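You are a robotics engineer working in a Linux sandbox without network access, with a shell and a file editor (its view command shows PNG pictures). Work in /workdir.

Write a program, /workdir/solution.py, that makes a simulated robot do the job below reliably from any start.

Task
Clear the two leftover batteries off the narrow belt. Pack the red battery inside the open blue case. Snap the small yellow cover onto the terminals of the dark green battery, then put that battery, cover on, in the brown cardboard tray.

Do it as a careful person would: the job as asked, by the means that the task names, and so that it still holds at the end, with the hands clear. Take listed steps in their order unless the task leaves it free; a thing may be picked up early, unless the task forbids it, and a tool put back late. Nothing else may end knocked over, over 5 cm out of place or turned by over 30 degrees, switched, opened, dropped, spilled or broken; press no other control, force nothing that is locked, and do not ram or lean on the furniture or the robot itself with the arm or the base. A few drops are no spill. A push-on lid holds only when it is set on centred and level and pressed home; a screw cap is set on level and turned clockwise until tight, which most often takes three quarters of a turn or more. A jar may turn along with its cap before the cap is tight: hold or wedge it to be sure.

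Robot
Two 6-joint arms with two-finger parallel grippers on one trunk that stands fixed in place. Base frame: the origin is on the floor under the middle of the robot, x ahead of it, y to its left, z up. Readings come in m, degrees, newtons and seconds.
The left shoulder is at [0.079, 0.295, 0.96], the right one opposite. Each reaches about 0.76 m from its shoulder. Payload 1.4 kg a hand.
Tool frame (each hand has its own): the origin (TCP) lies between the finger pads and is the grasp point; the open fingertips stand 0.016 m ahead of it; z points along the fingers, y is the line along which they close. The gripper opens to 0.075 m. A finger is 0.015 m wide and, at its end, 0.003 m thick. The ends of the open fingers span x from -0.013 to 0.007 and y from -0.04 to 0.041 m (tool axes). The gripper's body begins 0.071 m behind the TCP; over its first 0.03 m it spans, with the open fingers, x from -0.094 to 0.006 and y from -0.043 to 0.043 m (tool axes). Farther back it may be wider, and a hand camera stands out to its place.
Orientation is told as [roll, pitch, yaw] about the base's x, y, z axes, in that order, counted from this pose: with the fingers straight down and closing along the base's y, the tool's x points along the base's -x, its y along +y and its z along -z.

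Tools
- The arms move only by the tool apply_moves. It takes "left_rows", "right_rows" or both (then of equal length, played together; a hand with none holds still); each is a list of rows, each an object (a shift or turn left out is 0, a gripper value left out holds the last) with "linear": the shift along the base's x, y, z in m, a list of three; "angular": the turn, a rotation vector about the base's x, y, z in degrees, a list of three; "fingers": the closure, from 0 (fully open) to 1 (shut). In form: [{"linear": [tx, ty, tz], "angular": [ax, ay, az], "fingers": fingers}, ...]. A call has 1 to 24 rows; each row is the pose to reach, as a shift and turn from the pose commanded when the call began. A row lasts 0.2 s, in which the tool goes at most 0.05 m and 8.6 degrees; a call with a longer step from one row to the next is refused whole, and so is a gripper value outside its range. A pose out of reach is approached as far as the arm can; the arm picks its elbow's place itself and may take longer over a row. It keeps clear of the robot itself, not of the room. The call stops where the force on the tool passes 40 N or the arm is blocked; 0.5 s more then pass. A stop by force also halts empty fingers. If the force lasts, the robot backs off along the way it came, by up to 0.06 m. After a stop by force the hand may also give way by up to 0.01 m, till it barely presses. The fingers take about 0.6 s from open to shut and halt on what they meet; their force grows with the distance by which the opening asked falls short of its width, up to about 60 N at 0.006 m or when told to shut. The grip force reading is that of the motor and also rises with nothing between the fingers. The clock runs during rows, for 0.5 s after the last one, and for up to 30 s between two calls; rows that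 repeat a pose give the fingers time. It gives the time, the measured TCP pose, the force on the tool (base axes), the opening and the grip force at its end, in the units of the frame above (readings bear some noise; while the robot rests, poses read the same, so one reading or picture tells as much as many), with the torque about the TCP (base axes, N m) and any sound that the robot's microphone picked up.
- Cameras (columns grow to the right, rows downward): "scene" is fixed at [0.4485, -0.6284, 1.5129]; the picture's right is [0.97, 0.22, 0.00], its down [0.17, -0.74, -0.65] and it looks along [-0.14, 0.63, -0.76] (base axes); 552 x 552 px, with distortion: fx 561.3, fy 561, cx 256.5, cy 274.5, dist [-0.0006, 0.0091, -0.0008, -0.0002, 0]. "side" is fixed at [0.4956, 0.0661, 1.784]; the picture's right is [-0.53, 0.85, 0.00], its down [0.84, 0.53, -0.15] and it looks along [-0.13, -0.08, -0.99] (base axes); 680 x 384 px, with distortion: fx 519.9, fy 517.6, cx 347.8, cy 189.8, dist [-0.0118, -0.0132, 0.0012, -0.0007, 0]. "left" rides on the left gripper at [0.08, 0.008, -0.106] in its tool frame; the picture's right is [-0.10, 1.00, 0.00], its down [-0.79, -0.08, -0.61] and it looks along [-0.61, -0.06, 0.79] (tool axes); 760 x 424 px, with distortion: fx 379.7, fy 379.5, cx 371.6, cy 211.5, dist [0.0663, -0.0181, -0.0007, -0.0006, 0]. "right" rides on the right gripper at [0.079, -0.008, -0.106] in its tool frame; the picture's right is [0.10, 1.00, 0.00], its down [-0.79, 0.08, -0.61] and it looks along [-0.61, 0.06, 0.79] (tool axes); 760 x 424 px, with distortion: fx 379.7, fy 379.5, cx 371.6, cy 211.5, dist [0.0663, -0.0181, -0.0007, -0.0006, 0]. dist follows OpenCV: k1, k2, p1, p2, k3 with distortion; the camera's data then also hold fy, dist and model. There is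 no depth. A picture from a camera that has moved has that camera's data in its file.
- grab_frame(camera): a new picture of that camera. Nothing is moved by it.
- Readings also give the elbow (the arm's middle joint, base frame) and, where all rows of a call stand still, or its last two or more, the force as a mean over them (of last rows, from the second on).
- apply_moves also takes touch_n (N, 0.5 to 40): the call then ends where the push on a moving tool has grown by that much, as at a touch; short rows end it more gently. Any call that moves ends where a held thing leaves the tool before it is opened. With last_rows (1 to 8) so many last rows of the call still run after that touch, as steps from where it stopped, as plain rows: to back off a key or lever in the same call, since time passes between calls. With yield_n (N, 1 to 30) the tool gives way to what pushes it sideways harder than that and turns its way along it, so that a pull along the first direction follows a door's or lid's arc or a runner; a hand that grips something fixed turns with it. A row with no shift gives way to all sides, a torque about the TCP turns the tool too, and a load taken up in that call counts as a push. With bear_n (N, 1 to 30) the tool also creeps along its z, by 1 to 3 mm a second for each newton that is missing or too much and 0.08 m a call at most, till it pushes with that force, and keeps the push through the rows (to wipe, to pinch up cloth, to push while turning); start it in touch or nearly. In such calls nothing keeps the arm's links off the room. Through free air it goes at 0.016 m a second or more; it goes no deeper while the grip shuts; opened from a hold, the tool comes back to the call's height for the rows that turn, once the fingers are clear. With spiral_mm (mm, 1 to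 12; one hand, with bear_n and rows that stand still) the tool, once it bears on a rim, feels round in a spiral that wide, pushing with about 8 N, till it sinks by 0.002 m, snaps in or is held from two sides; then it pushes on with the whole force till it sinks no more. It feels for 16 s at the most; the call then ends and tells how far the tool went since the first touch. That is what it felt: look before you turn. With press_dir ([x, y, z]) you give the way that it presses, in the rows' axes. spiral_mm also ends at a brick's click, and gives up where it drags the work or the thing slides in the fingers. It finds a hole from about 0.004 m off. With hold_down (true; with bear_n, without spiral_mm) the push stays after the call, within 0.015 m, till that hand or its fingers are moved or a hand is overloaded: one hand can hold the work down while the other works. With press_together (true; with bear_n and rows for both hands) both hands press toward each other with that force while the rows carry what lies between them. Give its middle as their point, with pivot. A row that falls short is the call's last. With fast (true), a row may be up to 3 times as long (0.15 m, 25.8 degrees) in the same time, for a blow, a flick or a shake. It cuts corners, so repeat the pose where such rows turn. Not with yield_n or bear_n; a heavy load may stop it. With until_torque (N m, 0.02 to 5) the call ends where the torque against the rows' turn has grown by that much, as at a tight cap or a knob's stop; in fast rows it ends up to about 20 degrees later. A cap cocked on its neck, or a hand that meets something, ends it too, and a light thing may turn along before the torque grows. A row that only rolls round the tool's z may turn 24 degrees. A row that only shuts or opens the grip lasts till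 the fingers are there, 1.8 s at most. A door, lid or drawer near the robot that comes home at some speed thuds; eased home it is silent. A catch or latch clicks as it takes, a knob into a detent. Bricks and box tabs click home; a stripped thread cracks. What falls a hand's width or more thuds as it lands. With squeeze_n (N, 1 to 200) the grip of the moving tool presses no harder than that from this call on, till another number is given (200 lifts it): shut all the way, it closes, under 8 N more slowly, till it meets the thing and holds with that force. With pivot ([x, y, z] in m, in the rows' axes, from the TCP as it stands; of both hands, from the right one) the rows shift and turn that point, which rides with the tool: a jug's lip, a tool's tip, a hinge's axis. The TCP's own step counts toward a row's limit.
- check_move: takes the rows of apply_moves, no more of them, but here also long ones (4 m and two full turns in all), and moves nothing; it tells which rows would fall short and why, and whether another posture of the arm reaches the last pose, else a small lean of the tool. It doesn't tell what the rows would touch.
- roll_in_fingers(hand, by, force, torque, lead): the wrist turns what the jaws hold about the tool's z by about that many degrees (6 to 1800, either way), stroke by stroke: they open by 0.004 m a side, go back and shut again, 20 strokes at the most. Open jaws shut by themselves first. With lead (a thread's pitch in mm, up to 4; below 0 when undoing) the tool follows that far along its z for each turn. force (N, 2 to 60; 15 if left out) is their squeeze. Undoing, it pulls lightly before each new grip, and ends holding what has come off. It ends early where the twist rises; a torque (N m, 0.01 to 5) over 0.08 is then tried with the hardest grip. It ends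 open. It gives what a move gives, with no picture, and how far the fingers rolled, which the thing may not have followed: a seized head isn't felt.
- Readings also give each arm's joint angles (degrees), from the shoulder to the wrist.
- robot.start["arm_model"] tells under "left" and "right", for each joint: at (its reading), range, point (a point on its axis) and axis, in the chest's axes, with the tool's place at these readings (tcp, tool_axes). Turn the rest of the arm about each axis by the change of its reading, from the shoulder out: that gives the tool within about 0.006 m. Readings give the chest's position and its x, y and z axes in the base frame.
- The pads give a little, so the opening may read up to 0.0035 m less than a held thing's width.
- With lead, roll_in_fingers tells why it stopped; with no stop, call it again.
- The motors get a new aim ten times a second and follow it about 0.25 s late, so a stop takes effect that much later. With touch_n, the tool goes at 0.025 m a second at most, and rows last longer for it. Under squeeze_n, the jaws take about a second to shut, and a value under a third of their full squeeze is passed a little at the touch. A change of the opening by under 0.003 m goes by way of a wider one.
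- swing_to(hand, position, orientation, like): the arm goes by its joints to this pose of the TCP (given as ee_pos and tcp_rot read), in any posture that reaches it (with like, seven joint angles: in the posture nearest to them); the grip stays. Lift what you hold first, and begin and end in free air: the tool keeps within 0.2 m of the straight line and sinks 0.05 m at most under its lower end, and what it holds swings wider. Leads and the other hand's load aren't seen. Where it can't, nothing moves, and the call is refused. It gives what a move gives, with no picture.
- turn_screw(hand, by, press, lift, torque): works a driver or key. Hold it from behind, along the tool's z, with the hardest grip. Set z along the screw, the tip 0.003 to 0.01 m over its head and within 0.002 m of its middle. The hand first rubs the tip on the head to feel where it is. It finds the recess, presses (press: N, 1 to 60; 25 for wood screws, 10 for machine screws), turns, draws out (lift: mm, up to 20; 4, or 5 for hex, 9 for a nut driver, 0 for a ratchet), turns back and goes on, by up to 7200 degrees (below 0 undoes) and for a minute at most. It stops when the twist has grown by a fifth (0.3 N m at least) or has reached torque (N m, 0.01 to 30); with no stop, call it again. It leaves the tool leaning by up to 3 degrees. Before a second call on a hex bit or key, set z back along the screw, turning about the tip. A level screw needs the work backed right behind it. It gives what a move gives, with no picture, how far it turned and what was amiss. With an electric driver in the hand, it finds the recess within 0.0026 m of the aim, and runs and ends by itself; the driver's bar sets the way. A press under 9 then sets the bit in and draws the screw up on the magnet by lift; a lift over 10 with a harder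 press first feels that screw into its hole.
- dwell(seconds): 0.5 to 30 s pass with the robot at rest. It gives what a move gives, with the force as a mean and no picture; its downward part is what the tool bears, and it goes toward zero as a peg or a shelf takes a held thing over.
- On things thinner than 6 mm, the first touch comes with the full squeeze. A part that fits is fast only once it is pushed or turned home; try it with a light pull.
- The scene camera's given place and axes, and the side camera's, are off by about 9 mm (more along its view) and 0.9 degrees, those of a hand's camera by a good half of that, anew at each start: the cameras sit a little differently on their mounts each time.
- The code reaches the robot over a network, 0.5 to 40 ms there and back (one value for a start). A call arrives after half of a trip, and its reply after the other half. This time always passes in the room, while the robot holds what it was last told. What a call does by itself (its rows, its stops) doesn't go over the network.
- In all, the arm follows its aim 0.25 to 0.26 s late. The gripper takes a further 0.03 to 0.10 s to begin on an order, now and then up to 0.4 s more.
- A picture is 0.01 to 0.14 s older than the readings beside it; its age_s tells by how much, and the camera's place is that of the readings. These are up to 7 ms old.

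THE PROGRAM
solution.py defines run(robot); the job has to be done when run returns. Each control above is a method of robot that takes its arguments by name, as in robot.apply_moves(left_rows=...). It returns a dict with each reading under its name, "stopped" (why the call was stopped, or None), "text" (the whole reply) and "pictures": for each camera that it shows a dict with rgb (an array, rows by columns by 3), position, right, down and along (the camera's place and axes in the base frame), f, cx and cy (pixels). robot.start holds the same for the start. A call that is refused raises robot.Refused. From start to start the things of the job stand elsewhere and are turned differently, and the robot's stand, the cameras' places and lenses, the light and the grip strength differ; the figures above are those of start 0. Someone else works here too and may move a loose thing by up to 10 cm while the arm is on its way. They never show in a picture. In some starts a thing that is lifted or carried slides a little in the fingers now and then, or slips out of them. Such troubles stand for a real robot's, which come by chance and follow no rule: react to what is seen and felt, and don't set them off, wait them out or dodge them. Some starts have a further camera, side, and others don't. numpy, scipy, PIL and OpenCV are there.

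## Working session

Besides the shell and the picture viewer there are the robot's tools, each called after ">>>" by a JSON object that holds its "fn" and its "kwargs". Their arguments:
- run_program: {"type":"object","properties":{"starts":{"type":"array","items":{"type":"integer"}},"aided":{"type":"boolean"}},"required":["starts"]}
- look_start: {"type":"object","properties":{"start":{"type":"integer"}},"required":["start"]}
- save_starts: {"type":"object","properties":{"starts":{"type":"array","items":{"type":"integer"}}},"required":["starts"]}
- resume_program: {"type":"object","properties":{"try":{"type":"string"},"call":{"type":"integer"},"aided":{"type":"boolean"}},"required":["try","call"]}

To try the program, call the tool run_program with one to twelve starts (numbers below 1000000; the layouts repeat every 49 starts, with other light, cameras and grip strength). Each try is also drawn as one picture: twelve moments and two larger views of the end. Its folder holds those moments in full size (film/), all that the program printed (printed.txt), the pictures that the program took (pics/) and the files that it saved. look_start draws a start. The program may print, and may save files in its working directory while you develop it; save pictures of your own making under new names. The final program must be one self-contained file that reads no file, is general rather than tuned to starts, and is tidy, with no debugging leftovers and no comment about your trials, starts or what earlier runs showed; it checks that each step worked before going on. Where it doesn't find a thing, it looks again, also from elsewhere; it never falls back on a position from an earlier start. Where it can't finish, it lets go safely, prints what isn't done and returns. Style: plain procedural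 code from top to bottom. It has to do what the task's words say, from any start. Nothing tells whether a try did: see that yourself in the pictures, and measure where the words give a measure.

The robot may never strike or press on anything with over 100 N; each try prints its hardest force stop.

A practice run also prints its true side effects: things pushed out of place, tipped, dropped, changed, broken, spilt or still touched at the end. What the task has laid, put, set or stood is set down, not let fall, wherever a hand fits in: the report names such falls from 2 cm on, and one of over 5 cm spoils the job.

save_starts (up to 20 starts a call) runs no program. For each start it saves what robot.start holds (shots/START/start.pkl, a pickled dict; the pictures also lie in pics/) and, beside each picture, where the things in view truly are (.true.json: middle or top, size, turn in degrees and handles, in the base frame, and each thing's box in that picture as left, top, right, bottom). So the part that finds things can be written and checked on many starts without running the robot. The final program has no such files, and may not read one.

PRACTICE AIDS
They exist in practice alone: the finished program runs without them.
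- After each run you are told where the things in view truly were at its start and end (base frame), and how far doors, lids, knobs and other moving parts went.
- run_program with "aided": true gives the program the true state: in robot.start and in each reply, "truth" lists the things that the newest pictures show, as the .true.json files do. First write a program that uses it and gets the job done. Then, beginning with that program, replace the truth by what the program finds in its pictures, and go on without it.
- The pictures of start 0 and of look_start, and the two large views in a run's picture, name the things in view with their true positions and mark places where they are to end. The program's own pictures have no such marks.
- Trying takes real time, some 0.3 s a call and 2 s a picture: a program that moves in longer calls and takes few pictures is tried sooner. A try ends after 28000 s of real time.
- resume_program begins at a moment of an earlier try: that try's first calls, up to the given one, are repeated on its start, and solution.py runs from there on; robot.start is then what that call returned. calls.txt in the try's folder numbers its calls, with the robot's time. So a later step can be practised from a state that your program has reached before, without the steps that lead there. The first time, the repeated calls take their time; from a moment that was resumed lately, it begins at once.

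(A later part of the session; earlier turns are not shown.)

View /workdir/dev/m.png

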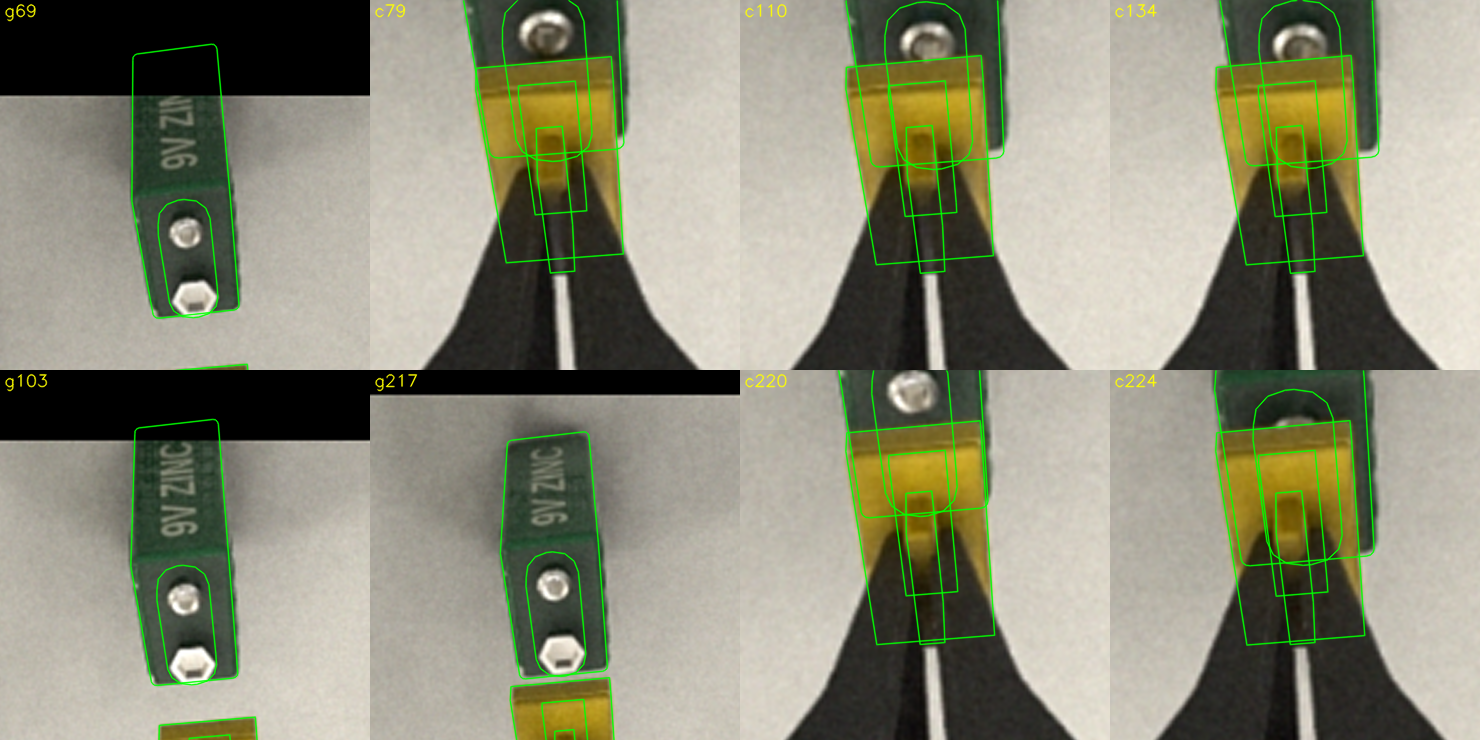

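```bash
cd /workdir; ls; wc -l src/*; cat src/a_geom.py src/b_belief.py
```

```text
dev
pics
runs
shots
solution.py
src
src_backup1
src_backup2
src_backup3
start0
summ.py
  186 src/a_geom.py
  162 src/b_belief.py
  385 src/c_vision.py
  220 src/d_plan.py
  128 src/e_move.py
  280 src/f_job.py
 1361 total
"""Pack the red battery in its case, cap the green battery and stand it in the tray.

The hand cameras find each thing by colour and fit its outline. One Kalman filter turns these
fits into the things' poses and the arms' own errors. Poses are 4 x 4 matrices in the base frame,
in metres and radians.
"""
import re

import cv2
import numpy as np
from numpy.linalg import inv, norm
from scipy.ndimage import distance_transform_edt, gaussian_filter1d, map_coordinates
from scipy.spatial.transform import Rotation

MM = 0.001
DEG = np.pi / 180
X, Y, Z = np.eye(3)
HANDS = ("left", "right")


# ---------------------------------------------------------------- geometry

def shift(vector):
    vector = np.asarray(vector, float)
    pose = np.tile(np.eye(4), vector.shape[:-1] + (1, 1))
    pose[..., :3, 3] = vector
    return pose


def turn(axis, angle=1.0):
    vector = np.asarray(axis, float) * np.asarray(angle, float)[..., None]
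    pose = np.tile(np.eye(4), vector.shape[:-1] + (1, 1))
    pose[..., :3, :3] = Rotation.from_rotvec(vector.reshape(-1, 3)).as_matrix().reshape(vector.shape + (3,))
    return pose


def carried(pose, points):
    """Points given in the frame of a pose, told in the frame that the pose stands in."""
    return points @ np.swapaxes(pose[..., :3, :3], -1, -2) + pose[..., None, :3, 3]


def nudged(pose, step):
    """A pose turned about its own origin by step[:3] and shifted by step[3:]."""
    origin = pose[..., :3, 3]
    return shift(origin + step[..., 3:]) @ turn(step[..., :3]) @ shift(-origin) @ pose


def difference(pose, start):
    """The step that nudges start into pose."""
    spin = pose[..., :3, :3] @ np.swapaxes(start[..., :3, :3], -1, -2)
    spin = Rotation.from_matrix(spin.reshape(-1, 3, 3)).as_rotvec().reshape(spin.shape[:-1])
    return np.concatenate([spin, pose[..., :3, 3] - start[..., :3, 3]], -1)


def raised(pose, height):
    return shift(Z * height) @ pose


def prism(length, width, low, high, radius=0.0):
    """The corners of an upright box with rounded sides, from measures in mm."""
    corners = []
    for quarter, (sx, sy) in enumerate([(1, 1), (-1, 1), (-1, -1), (1, -1)]):
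        for angle in (quarter + np.linspace(0, 1, 4 if radius else 1)) * np.pi / 2:
            x = sx * (length / 2 - radius) + radius * np.cos(angle)
            y = sy * (width / 2 - radius) + radius * np.sin(angle)
            corners += [(x, y, low), (x, y, high)]
    return np.array(corners) * MM


def grid(*axes):
    return np.stack(np.meshgrid(*axes, indexing="ij"), -1).reshape(-1, len(axes))


# ---------------------------------------------------------------- the workplace

BELT_Z = 0.735
BELT_NAP = 1.6 * MM             # the belt's surface hides this much of what stands on it
ROOM_CORNER, ROOM_CELLS, CELL = np.array([0.3, -0.63, BELT_Z]), (170, 400), 3 * MM
CLUTTER_HEIGHT = 70 * MM        # assumed for anything on the belts that is no part of the job

# Convex parts about each thing's middle. "gap" is the dark slit behind the narrow belt.
SHAPE = {
    "tray": [prism(200.3, 159.9, -35, 35.4)],
    "case": [prism(128, 65.6, -13, 13, 4.4)],
    "gap": [prism(8.2, 760, 0, 0)],
    "green": [prism(25.45, 16.5, -24, 21.4, 1), prism(22, 9, 21.4, 24.4, 4)],
    "cover": [prism(26.3, 13.75, -4.4, -1), prism(18, 6, -6, -4.4), prism(15, 2.7, -1, 5.9)],
    "red": [prism(25.5, 17.5, -23, 23, 1.2)],
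}
# Half the inner length and width of each container, and the thickness of its floor.
INSIDE = {"case": (np.array([60, 29]) * MM, 3 * MM), "tray": (np.array([94, 74]) * MM, 4.5 * MM)}
WORDS = {"tray": "tray", "case": "case", "gap": "belt's edge", "green": "green battery", "cover": "cover",
         "red": "red battery"}
HOME = {"red": "case", "green": "tray"}
SEAT = shift(27.4 * MM * Z)     # the cover's place on the green battery
UPRIGHT, FLAT, ON_EDGE = np.eye(4), turn(X, 90 * DEG), turn(Y, 90 * DEG)
RESTS = {
    "tray": [UPRIGHT], "case": [UPRIGHT], "gap": [UPRIGHT], "cover": [UPRIGHT],
    "green": [UPRIGHT, FLAT, ON_EDGE], "red": [FLAT, ON_EDGE, UPRIGHT],
}
# The mix of red, green and blue that falls off at a thing's rim, how far outside the true rim
# that shows (pixels), and how true to its shape the thing is.
RIM = {
    "fingers": ((-0.33, -0.34, -0.33), 0.0, 0.05 * MM),
    "tray": ((0.5, 0, -1), 0.1, 0.6 * MM),
    "case": ((-1, 0, 0.35), 0.25, 0.3 * MM),
    "gap": ((-0.33, -0.34, -0.33), 0.13, 0.4 * MM),
    "cover": ((0.18, 0.18, -1), -0.08, 0.06 * MM),
    "green": ((-1, 0.3, 0), 0.12, 0.1 * MM),
    "red": ((0, -0.5, -0.5), 0.0, 0.7 * MM),
}
# The same for the cover against anything darker than the belt, and for the red battery against the case.
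DARK_RIM = dict(RIM, cover=((0, 1, -1), 0.0, 0.1 * MM), red=((0.9, 0, -1), 0.0, 1.0 * MM))


def levelled(pose):
    """The turn at which a thing rests on the side that is lowest at this pose."""
    upward = pose[:3, :3] @ np.trunc(pose[2, :3] / abs(pose[2, :3]).max())
    spin = np.cross(upward, Z) / np.sinc(np.arccos(min(upward[2], 1)) / np.pi)
    return turn(spin) @ shift(-pose[:3, 3]) @ pose


def resting(name, poses, floor):
    """The same poses, lifted or lowered till the thing stands on the floor."""
    lowest = carried(poses, np.vstack(SHAPE[name]))[..., 2].min(-1)
    return shift(Z * (floor - lowest)[..., None]) @ poses


# ---------------------------------------------------------------- the arms

SHOULDER = {"left": np.array([0.06, 0.3, 0.96]), "right": np.array([0.06, -0.3, 0.96])}
UPPER_ARM, FOREARM, WRIST_DROP = 0.264, np.array([0.245, 0, 0.06]), 0.074
LINKS = [(0 * Z, Z), (0.02 * X, Y), (UPPER_ARM * Z, Y), (FOREARM, Y), (-WRIST_DROP * Z, X), (0 * Z, Z)]
FINGERS_DOWN = turn(Y, np.pi)
WRIST_TO_TOOL = FINGERS_DOWN @ shift([0.044, 0, 0.1663])
STIFFNESS = np.array([80, 80, 80, 10, 10, 10])  # of the joints, in N m a radian
FRICTION_LAG = np.array([0.2, 0.85, 0.45, 0.25, 0.35, 0.3]) * DEG    # how far a joint trails its command
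DROOP = np.array([0, 0.25, 0, 0, 0, 0]) * DEG
CAMERA = np.array([80, 0, -106]) * MM
FULL_OPENING = 75 * MM
# A finger's outline as its camera sees it: x, y beyond the pad, z in the tool frame.
FINGER = np.array([[6.88, 24.71, -53.47], [6.62, 7.51, -11.61], [6.55, 2.65, 16.26], [5.82, 0.01, 15.37],
                   [-4.36, 0.03, 15.38], [-17.1, 0.05, 1.27], [-52.64, 2.49, -37.72]]) * MM


def frames(hand, joints):
    """The poses of the six joints and, last, of the tool."""
    poses = [shift(SHOULDER[hand])]
    for index, (offset, axis) in enumerate(LINKS):
        poses.append(poses[-1] @ shift(offset) @ turn(axis, joints[..., index]))
    return poses[1:] + [poses[-1] @ WRIST_TO_TOOL]


def joints_for(hand, tool):
    """The joint angles, elbow up, for tool poses. Beyond reach the arm comes out stretched."""
    wrist = tool @ inv(WRIST_TO_TOOL)
    x, y, z = np.moveaxis(wrist[..., :3, 3] - SHOULDER[hand], -1, 0)
    swivel = np.arctan2(y, x)
    axes = turn(Z, -swivel) @ wrist
    pitch = np.arctan2(axes[..., 0, 2], axes[..., 2, 2])
    lean = -np.arcsin(np.clip(axes[..., 1, 2], -1, 1))
    roll = np.arctan2(axes[..., 1, 0], axes[..., 1, 1])
    out = np.hypot(x, y) - LINKS[1][0][0] + WRIST_DROP * np.sin(pitch)
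    up = z + WRIST_DROP * np.cos(pitch)
    fore = norm(FOREARM)
    bend = np.arccos(np.clip((out**2 + up**2 - UPPER_ARM**2 - fore**2) / (2 * UPPER_ARM * fore), -1, 1))
    shoulder = np.arctan2(out, up) - np.arctan2(fore * np.sin(bend), UPPER_ARM + fore * np.cos(bend))
    elbow = bend - np.arctan2(FOREARM[0], FOREARM[2])
    return np.stack([swivel, shoulder, elbow, pitch - shoulder - elbow, lean, roll], -1)


def torques(poses, point, force):
    """The torque about each joint of a force that acts at a point."""
    return np.array([pose[:3, :3] @ axis @ np.cross(point - pose[:3, 3], force)
                     for pose, (_, axis) in zip(poses, LINKS)])


def own_weight(poses):
    """Roughly the torques with which the arm's own weight bends its joints."""
    total = np.zeros(6)
    for link, mass in [(1, 1.5), (2, 1.0), (3, 0.7), (5, 0.7)]:
        middle = (poses[link][:3, 3] + poses[link + 1][:3, 3]) / 2
        total[:link + 1] += torques(poses, middle, -9.8 * mass * Z)[:link + 1]
    return total


# ---------------------------------------------------------------- what is known

# Each unknown is six numbers: errors of the joints, or a step away from a pose in ANCHOR.
ARM_DOUBT = {
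    "offset": np.full(6, 2.2 * DEG),
    "backlash": np.array([0.05, 0.03, 0.03, 0.03, 0.05, 0.05]) * DEG,
    "sag": np.array([0, 0.15, 0.3, 1.0, 1.0, 0]) * DEG,
    "play": np.array([0.04, 0.04, 0.04, 0.08, 0.08, 0.1]) * DEG,
    "stand": np.r_[0.2 * DEG, 0.2 * DEG, 0, 3 * MM, 3 * MM, 6 * MM],
    "mount": np.r_[np.full(3, 0.35 * DEG), np.full(3, 3.5 * MM)],
}
BACKLASH = np.array([0.14, 0.03, 0.03, 0.03, 0.03, 0.03]) * DEG
# How far a thing may shift in the fingers between two looks.
SLIDE = {name: np.r_[np.array([0.3, 2, 0.3]) * DEG, np.array([0.7, 0.1, out]) * MM]
         for name, out in [("cover", 0.7), ("green", 2), ("red", 1.5)]}
UNKNOWNS = [(hand, part) for hand in HANDS for part in ARM_DOUBT] + list(SHAPE)
SLOT = {key: slice(6 * index, 6 * index + 6) for index, key in enumerate(UNKNOWNS)}

MEAN = np.zeros(6 * len(SLOT))
COVARIANCE = np.zeros((len(MEAN), len(MEAN)))
ANCHOR = {}     # thing: its pose in the frame of its holder
HOLDER = {}     # thing: the hand or the thing that holds it, or None
FOUND = set()   # the things whose place is not in doubt
FALLEN = set()  # the things that have slipped out and have not been set down since
ARM = {}        # hand: its latest readings and commands
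CLICKS = []     # each "snap" of the cover going on, and each "pop" of its coming off
UPSETS = []     # what has gone against expectation since the last survey
CLUTTER = np.zeros(ROOM_CELLS)  # above zero where the belt has looked covered by something unknown


def forget(key, doubt):
    slot = SLOT[key]
    MEAN[slot] = COVARIANCE[slot, :] = COVARIANCE[:, slot] = 0
    loosen(key, doubt)


def loosen(key, doubt):
    COVARIANCE[SLOT[key], SLOT[key]] += np.diag(np.square(doubt))


def snapshot():
    return MEAN.copy(), COVARIANCE.copy(), dict(ANCHOR), dict(HOLDER)


def restore(known):
    MEAN[:], COVARIANCE[:] = known[:2]
    for table, content in zip((ANCHOR, HOLDER), known[2:]):
        table.clear()
        table.update(content)


def spread(tilt, yaw, across, height):
    """Standard deviations of a pose, from degrees and mm."""
    return np.array([tilt * DEG, tilt * DEG, yaw * DEG, across * MM, across * MM, height * MM])


def believe(name, pose, doubt, holder=None):
    """Start afresh on a thing, which stands at this pose or is held there."""
    HOLDER[name] = holder
    ANCHOR[name] = inv(pose_of(holder)) @ pose
    forget(name, doubt)


def read_pose(reply, hand):
    spin = Rotation.from_euler("xyz", reply[hand + "_tcp_rot"], degrees=True).as_rotvec()
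    return shift(reply[hand + "_ee_pos"]) @ turn(spin) @ FINGERS_DOWN


def take_readings(reply):
    CLICKS.extend(re.findall("snap|pop", str(reply.get("heard"))))
    for hand, arm in ARM.items():
        joints = joints_for(hand, read_pose(reply, hand))
        moved = joints - arm["joints"]
        arm["slack"] = np.clip(arm["slack"] + moved / (0.15 * DEG), -1, 1)
        arm["weight"] = own_weight(frames(hand, joints))
        arm["joints"], arm["opening"] = joints, reply[hand + "_opening"]
        loosen((hand, "offset"), ARM_DOUBT["play"] * np.sqrt(norm(moved)))


def begin(start):
    for table in (ANCHOR, HOLDER, FOUND, FALLEN, ARM, CLICKS, UPSETS):
        table.clear()
    CLUTTER[:] = 0
    for hand in HANDS:
        tool, picture = read_pose(start, hand), start["pictures"][hand]
        camera = shift(picture["position"])
        camera[:3, :3] = np.transpose([picture["right"], picture["down"], picture["along"]])
        camera = nudged(tool, difference(camera, tool))
        ARM[hand] = {"aim": joints_for(hand, tool), "joints": joints_for(hand, tool), "slack": np.zeros(6),
                     "mount": inv(tool) @ camera, "tints": [], "stopped": False}
        for part, doubt in ARM_DOUBT.items():
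            forget((hand, part), doubt)
        MEAN[SLOT[hand, "backlash"]] = BACKLASH
    take_readings(start)


def joint_errors(hand, mean=MEAN):
    offset, backlash, sag, play = (mean[..., SLOT[hand, part]] for part in ("offset", "backlash", "sag", "play"))
    return offset + play + sag * ARM[hand]["weight"] - backlash * ARM[hand]["slack"]


def stand_error(hand, mean=MEAN):
    return nudged(shift(SHOULDER[hand]), mean[..., SLOT[hand, "stand"]]) @ shift(-SHOULDER[hand])


def tool_pose(hand, mean=MEAN):
    """Where the tool truly is, as against where its motors read it."""
    return stand_error(hand, mean) @ frames(hand, ARM[hand]["joints"] + joint_errors(hand, mean))[-1]


def camera_pose(hand, mean=MEAN):
    return tool_pose(hand, mean) @ nudged(ARM[hand]["mount"], mean[..., SLOT[hand, "mount"]])


def pose_of(name, mean=MEAN):
    """The pose of a thing or a hand; None stands for the base."""
    if name not in SHAPE:
        return tool_pose(name, mean) if name else np.eye(4)
    return pose_of(HOLDER[name], mean) @ nudged(ANCHOR[name], mean[..., SLOT[name]])


def load(holder):
    """All that a hand or a thing carries."""
    return [item for name in HOLDER if HOLDER[name] == holder for item in [name] + load(name)]


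def snapped():
    return CLICKS[-1:] == ["snap"]


def capped():
    return snapped() and HOLDER.get("cover") == "green"


def expected(hand, name, mean=MEAN):
    """A thing's pose in a hand's camera, and how it changes with each unknown."""
    means = mean + np.vstack([0 * mean, 1e-6 * np.eye(len(mean))])
    poses = inv(camera_pose(hand, means)) @ pose_of(hand if name == "fingers" else name, means)
    return poses[0], difference(poses[1:], poses[0]).T / 1e-6


def fuse(hand, name, sighting, limit):
    """Take a sighting into the filter, unless it is more surprising than the limit."""
    change = np.zeros_like(MEAN)
    weight, slope = sighting["weight"], sighting["slope"]
    for _ in range(3):
        pose, effect = expected(hand, name, MEAN + change)
        cross = COVARIANCE @ effect.T
        damping = inv(np.eye(6) + weight @ effect @ cross)
        miss = difference(pose, sighting["pose"]) - effect @ change
        pull = damping @ (weight @ miss + slope)
        change = -cross @ pull
    miss = miss + effect @ change
    surprise = pull @ effect @ cross @ pull + miss @ weight @ miss + 2 * slope @ miss
    if surprise > limit:
        return False
    MEAN[:] += change
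    narrowed = COVARIANCE - cross @ damping @ weight @ cross.T
    COVARIANCE[:] = (narrowed + narrowed.T) / 2
    return True
```

```bash
cd /workdir; cat src/f_job.py
```

```text
# ---------------------------------------------------------------- looking about

def look(robot, hand):
    return examine(hand, robot.grab_frame(camera=hand)["pictures"][hand])


def look_at(robot, point, swing=0.0):
    """Look at a point of the belt, from a side that is swung this far off the arm's direction."""
    hand = max(HANDS, key=lambda hand: len(load(hand)) + SHOULDER[hand][1] * point[1])
    heading = np.arctan2(point[1] - SHOULDER[hand][1], point[0] - SHOULDER[hand][0]) + swing
    place = np.r_[point[:2], BELT_Z + 0.155] - 0.11 * turn(Z, heading)[:3, 0]
    if joint_room(within_reach(hand, hand_at(place, heading))) >= 0:
        travel(robot, hand, hand_at(place, heading))
        if not load(hand):
            set_fingers(robot, hand, FULL_OPENING)
        look(robot, hand)


def survey(robot):
    """Look along the belt with both hands, taking little for granted."""
    FOUND.clear()
    UPSETS.clear()
    for hand in HANDS:
        loosen((hand, "offset"), ARM_DOUBT["offset"])
    for y in (-0.08, -0.28, 0.26, 0.06):
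        look_at(robot, (belt_middle(), y))


def find(robot, *names):
    """Look for things that are not found: first where they were, then all along the belt."""
    for name in names:
        views = [(pose_of(name)[:2, 3], swing) for swing in (0, 50, -50)] if name in ANCHOR else []
        for x, swing in [(0.48, 0), (0.58, 30), (0.42, -30), (0.68, 0)]:
            views += [((x, y), swing) for y in (0.35, 0.2, 0.05, -0.05, -0.2, -0.38)]
        for point, swing in views:
            if name not in FOUND:
                look_at(robot, point, swing * DEG)
        if name not in FOUND:
            raise Setback(f"the {WORDS[name]} is nowhere to be seen")


def check(robot, hand, *names):
    """Look at things that should be right in front of the hand; returns whether none of them is gone."""
    view = look(robot, hand)
    FOUND.difference_update(name for name in set(names) - view["seen"] if not hidden(view, name))
    return FOUND.issuperset(names)


def confirm(robot, hand, name):
    """Look at a thing that the hand has just left. Unless it shows there, it has to be found again."""
    FOUND.difference_update({name, *load(name)} - look(robot, hand)["seen"])


def is_over(hand, goal):
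    miss = difference(goal, tool_pose(hand))
    return norm(miss[3:5]) < 9 * MM and norm(miss[:3]) < 9 * DEG


def upright(name):
    return pose_of(name)[2, 2] > np.cos(12 * DEG)


def at_home(name):
    """Whether a battery is known to lie on the floor of its container."""
    if not FOUND.issuperset([name, HOME[name]]) or HOLDER[name]:
        return False
    corners = carried(pose_of(name), np.vstack(SHAPE[name]))
    half, floor = INSIDE[HOME[name]]
    within = abs(carried(inv(pose_of(HOME[name])), corners)[:, :2]) < half + 3 * MM
    return within.all() and corners[:, 2].min() < BELT_Z + floor + 5 * MM


# ---------------------------------------------------------------- taking and leaving

def grasp(robot, name, ways, goals):
    """Take hold of a thing in a way that suits one of its goals; returns the hand."""
    planned = pose_of(name)
    for _ in range(5):
        cost, hand, grip, width = best_grip(name, ways, *goals())
        if cost == np.inf:
            raise Setback(f"no hand gets at the {WORDS[name]}")
        hover = raised(pose_of(name) @ grip, 40 * MM)
        if is_over(hand, hover) and abs(tool_pose(hand)[2, 3] - hover[2, 3]) < 15 * MM:
            break
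        travel(robot, hand, hover)
        if not check(robot, hand, name) or norm(difference(pose_of(name), planned)[3:]) > 25 * MM:
            raise Setback(f"the {WORDS[name]} is not where it was")
    else:
        raise Setback(f"the {hand} hand does not settle over the {WORDS[name]}")
    set_fingers(robot, hand, 9 * MM if ways is rib_grips else width + GAPE)
    for height in (19 * MM, 10 * MM) if name == "cover" else (26 * MM if upright(name) else 16 * MM, 0):
        lower_to(robot, hand, raised(pose_of(name) @ grip, height), 1.2 * MM + height / 20)
        if not check(robot, hand, name) and height or not is_over(hand, pose_of(name) @ grip):
            raise Setback(f"the {WORDS[name]} has moved")
    if name == "cover":
        lower_to(robot, hand, raised(pose_of(name) @ grip, 8 * MM), MM)
        touch_down(robot, hand, pose_of(name) @ grip)
    set_fingers(robot, hand, 0)
    if not max(width - 4 * MM, 0.8 * MM) < ARM[hand]["opening"] < 1.05 * width + 2 * MM:
        set_fingers(robot, hand, max(width, ARM[hand]["opening"]) + GAPE)
        FOUND.discard(name)
        raise Setback(f"the fingers have missed the {WORDS[name]}")
    held = inv(tool_pose(hand)) @ pose_of(name)
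    across = held[:3, :3] @ np.rint(held[1, :3])
    held = nudged(held, np.r_[np.cross(across, Y), -held[1, 3] * Y])
    believe(name, tool_pose(hand) @ held, spread(1, 1, 0.7, 0.7), hand)
    press(robot, hand, 0)
    return hand


def feel_load(hand):
    if ARM[hand]["opening"] < 0.8 * MM:
        raise Setback(f"the {WORDS[load(hand)[0]]} has slipped out")


def bearing(hand, name, pose):
    """The tool's pose at which the held thing has this one."""
    return pose @ inv(pose_of(name)) @ tool_pose(hand)


def carry(robot, hand, name, goals, landmark):
    """Lift a held thing and bring it over the best of its goals, which may go by a landmark; returns that goal."""
    lift(robot, hand, 22 * MM)
    feel_load(hand)
    look(robot, hand)
    looked = False
    for _ in range(6):
        find(robot, landmark)
        goal = best_goal(hand, name, *goals(), free_space(*{landmark} - set(INSIDE)))
        on_belt = goal[2, 3] < resting(name, goal, BELT_Z + MM)[2, 3]
        height = 20 * MM if on_belt else HOVER[landmark]
        if looked and is_over(hand, bearing(hand, name, goal)):
            return goal
        travel(robot, hand, bearing(hand, name, raised(goal, height)))
        feel_load(hand)
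        looked = check(robot, hand, *[] if on_belt else [landmark])
    raise Setback(f"the {WORDS[landmark]} is never where it was")


def put(robot, hand, name, goals, landmark):
    """Set a held thing down at one of its goals, draw back and see where it stands."""
    goal = carry(robot, hand, name, goals, landmark)
    lower_to(robot, hand, bearing(hand, name, raised(goal, 12 * MM)), 2.5 * MM)
    look(robot, hand)
    lower_to(robot, hand, bearing(hand, name, raised(goal, 5 * MM)), 2 * MM)
    touch_down(robot, hand, bearing(hand, name, goal))
    feel_load(hand)
    if pose_of(name)[2, 3] - goal[2, 3] > 16 * MM:
        raise Setback(f"something is in the way of the {WORDS[name]}")
    press(robot, hand, 0)
    set_fingers(robot, hand, ARM[hand]["opening"] + LET_GO[name])
    believe(name, nudged(goal, difference(pose_of(name), goal) * [0, 0, 1, 1, 1, 0]), spread(1, 3, 2, 0.7))
    FALLEN.discard(name)
    lift(robot, hand, 45 * MM)
    confirm(robot, hand, name)


def move(robot, name, goals, landmark):
    """Bring a thing to one of its goals or, where no hand reaches both ends well, a stage nearer."""
    direct = best_grip(name, body_grips, *goals())[0]
    if direct > DETOUR + goals()[1].min() + 1:
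        poses, costs = belt_spots(name, levelled(pose_of(name)))
        stages = cheapest(poses, DETOUR + costs + onward_cost(name, poses, *goals()))
        if best_grip(name, body_grips, *stages)[0] < direct:
            goals, landmark = lambda: stages, name
    put(robot, grasp(robot, name, body_grips, goals), name, goals, landmark)


def snap_on(robot):
    """Take the cover by its rib and press it onto the green battery till it snaps."""
    def goals():
        return seats(pose_of("green")), np.full(2, 0 if upright("green") else np.inf)

    def seat():
        return min(goals()[0], key=lambda pose: norm(difference(pose, pose_of("cover"))))
    hand = grasp(robot, "cover", rib_grips, goals)
    for _ in range(4):
        if snapped():
            break
        carry(robot, hand, "cover", goals, "green")
        for height in (20 * MM, 10 * MM):
            lower_to(robot, hand, bearing(hand, "cover", raised(seat(), height)), 1.5 * MM)
            if not check(robot, hand, "green") or not is_over(hand, bearing(hand, "cover", seat())):
                break
        else:
            lower_to(robot, hand, bearing(hand, "cover", raised(seat(), 4 * MM)), 0.7 * MM)
            touch_down(robot, hand, bearing(hand, "cover", seat()))
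            for force in (4, 8, 0):
                press(robot, hand, force)
            loosen("green", spread(0.5, 3, 2, 0))
    if not snapped():
        raise Setback("the cover does not snap on")
    set_fingers(robot, hand, 32 * MM)
    believe("cover", seat(), spread(2, 3, 0.7, 0.5), "green")
    lift(robot, hand, 25 * MM)
    confirm(robot, hand, "green")


# ---------------------------------------------------------------- the job

def deliver(robot, name):
    """One go at putting a battery in its container. One that has fallen in is laid down afresh, if it can be."""
    if at_home(name):
        FALLEN.discard(name)
    move(robot, name, lambda: berths(name, levelled(pose_of(name))), HOME[name])


def cap(robot, name):
    """One go at capping the battery, or at setting things out for that."""
    here = capping_cost(pose_of(name), HOLDER["cover"])[0] if upright(name) else np.inf
    if here > 3 and not load(name):
        poses, costs = belt_spots(name, UPRIGHT)
        poses, costs = cheapest(poses, costs + capping_cost(poses, name))
        if costs[0] + 2.5 < here:
            costs += np.minimum(onward_cost(name, poses, *berths(name, UPRIGHT)), DETOUR)
            return move(robot, name, lambda: (poses, costs), name)
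    snap_on(robot)


def free_hands(robot):
    """Draw back after a setback, and set down on the belt whatever is still held."""
    take_readings(robot.dwell(seconds=0.5))
    for hand in HANDS:
        for name in load(hand)[:1]:
            if ARM[hand]["opening"] < 0.8 * MM:
                believe(name, resting(name, pose_of(name), BELT_Z), standing_doubt(name))
                FOUND.difference_update([name] + load(name))
                FALLEN.add(name)
        if tool_pose(hand)[2, 3] < BELT_Z + 0.11:
            press(robot, hand, 0)
            lift(robot, hand, 10 * MM if load(hand) else 45 * MM)
        if ARM[hand]["stopped"]:
            renew_aim(robot, hand)
        for name in load(hand)[:1]:
            put(robot, hand, name, lambda: belt_spots(name, levelled(pose_of(name))), name)


def undone():
    """The steps that are still to do, in their order."""
    steps = [(at_home("red") and "red" not in FALLEN, deliver, "red", "the red battery is not packed in the case"),
             (capped() and "cover" in FOUND, cap, "green", "the cover is not on the green battery"),
             (at_home("green") and "green" not in FALLEN, deliver, "green", "the green battery is not in the tray")]
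    return [step for done, *step in steps if not done]


def run(robot):
    begin(robot.start)
    for hand in HANDS:
        examine(hand, robot.start["pictures"][hand])
    surveyed, troubled = False, False
    for _ in range(20):
        try:
            if troubled:
                free_hands(robot)
            troubled = False
            if len(UPSETS) > 2 or not surveyed:
                survey(robot)
                surveyed = True
            find(robot, *SHAPE)
            if not undone():
                break
            step, name, _ = undone()[0]
            step(robot, name)
            UPSETS.clear()
        except (Setback, robot.Refused) as setback:
            print("Setback:", setback)
            UPSETS.append(setback)
            troubled = True
    for _ in range(3):
        try:
            if troubled:
                free_hands(robot)
            for hand in HANDS:
                park(robot, hand)
            break
        except (Setback, robot.Refused) as setback:
            print("Setback:", setback)
            troubled = True
    for _, _, words in undone():
        print("Not done:", words)
```

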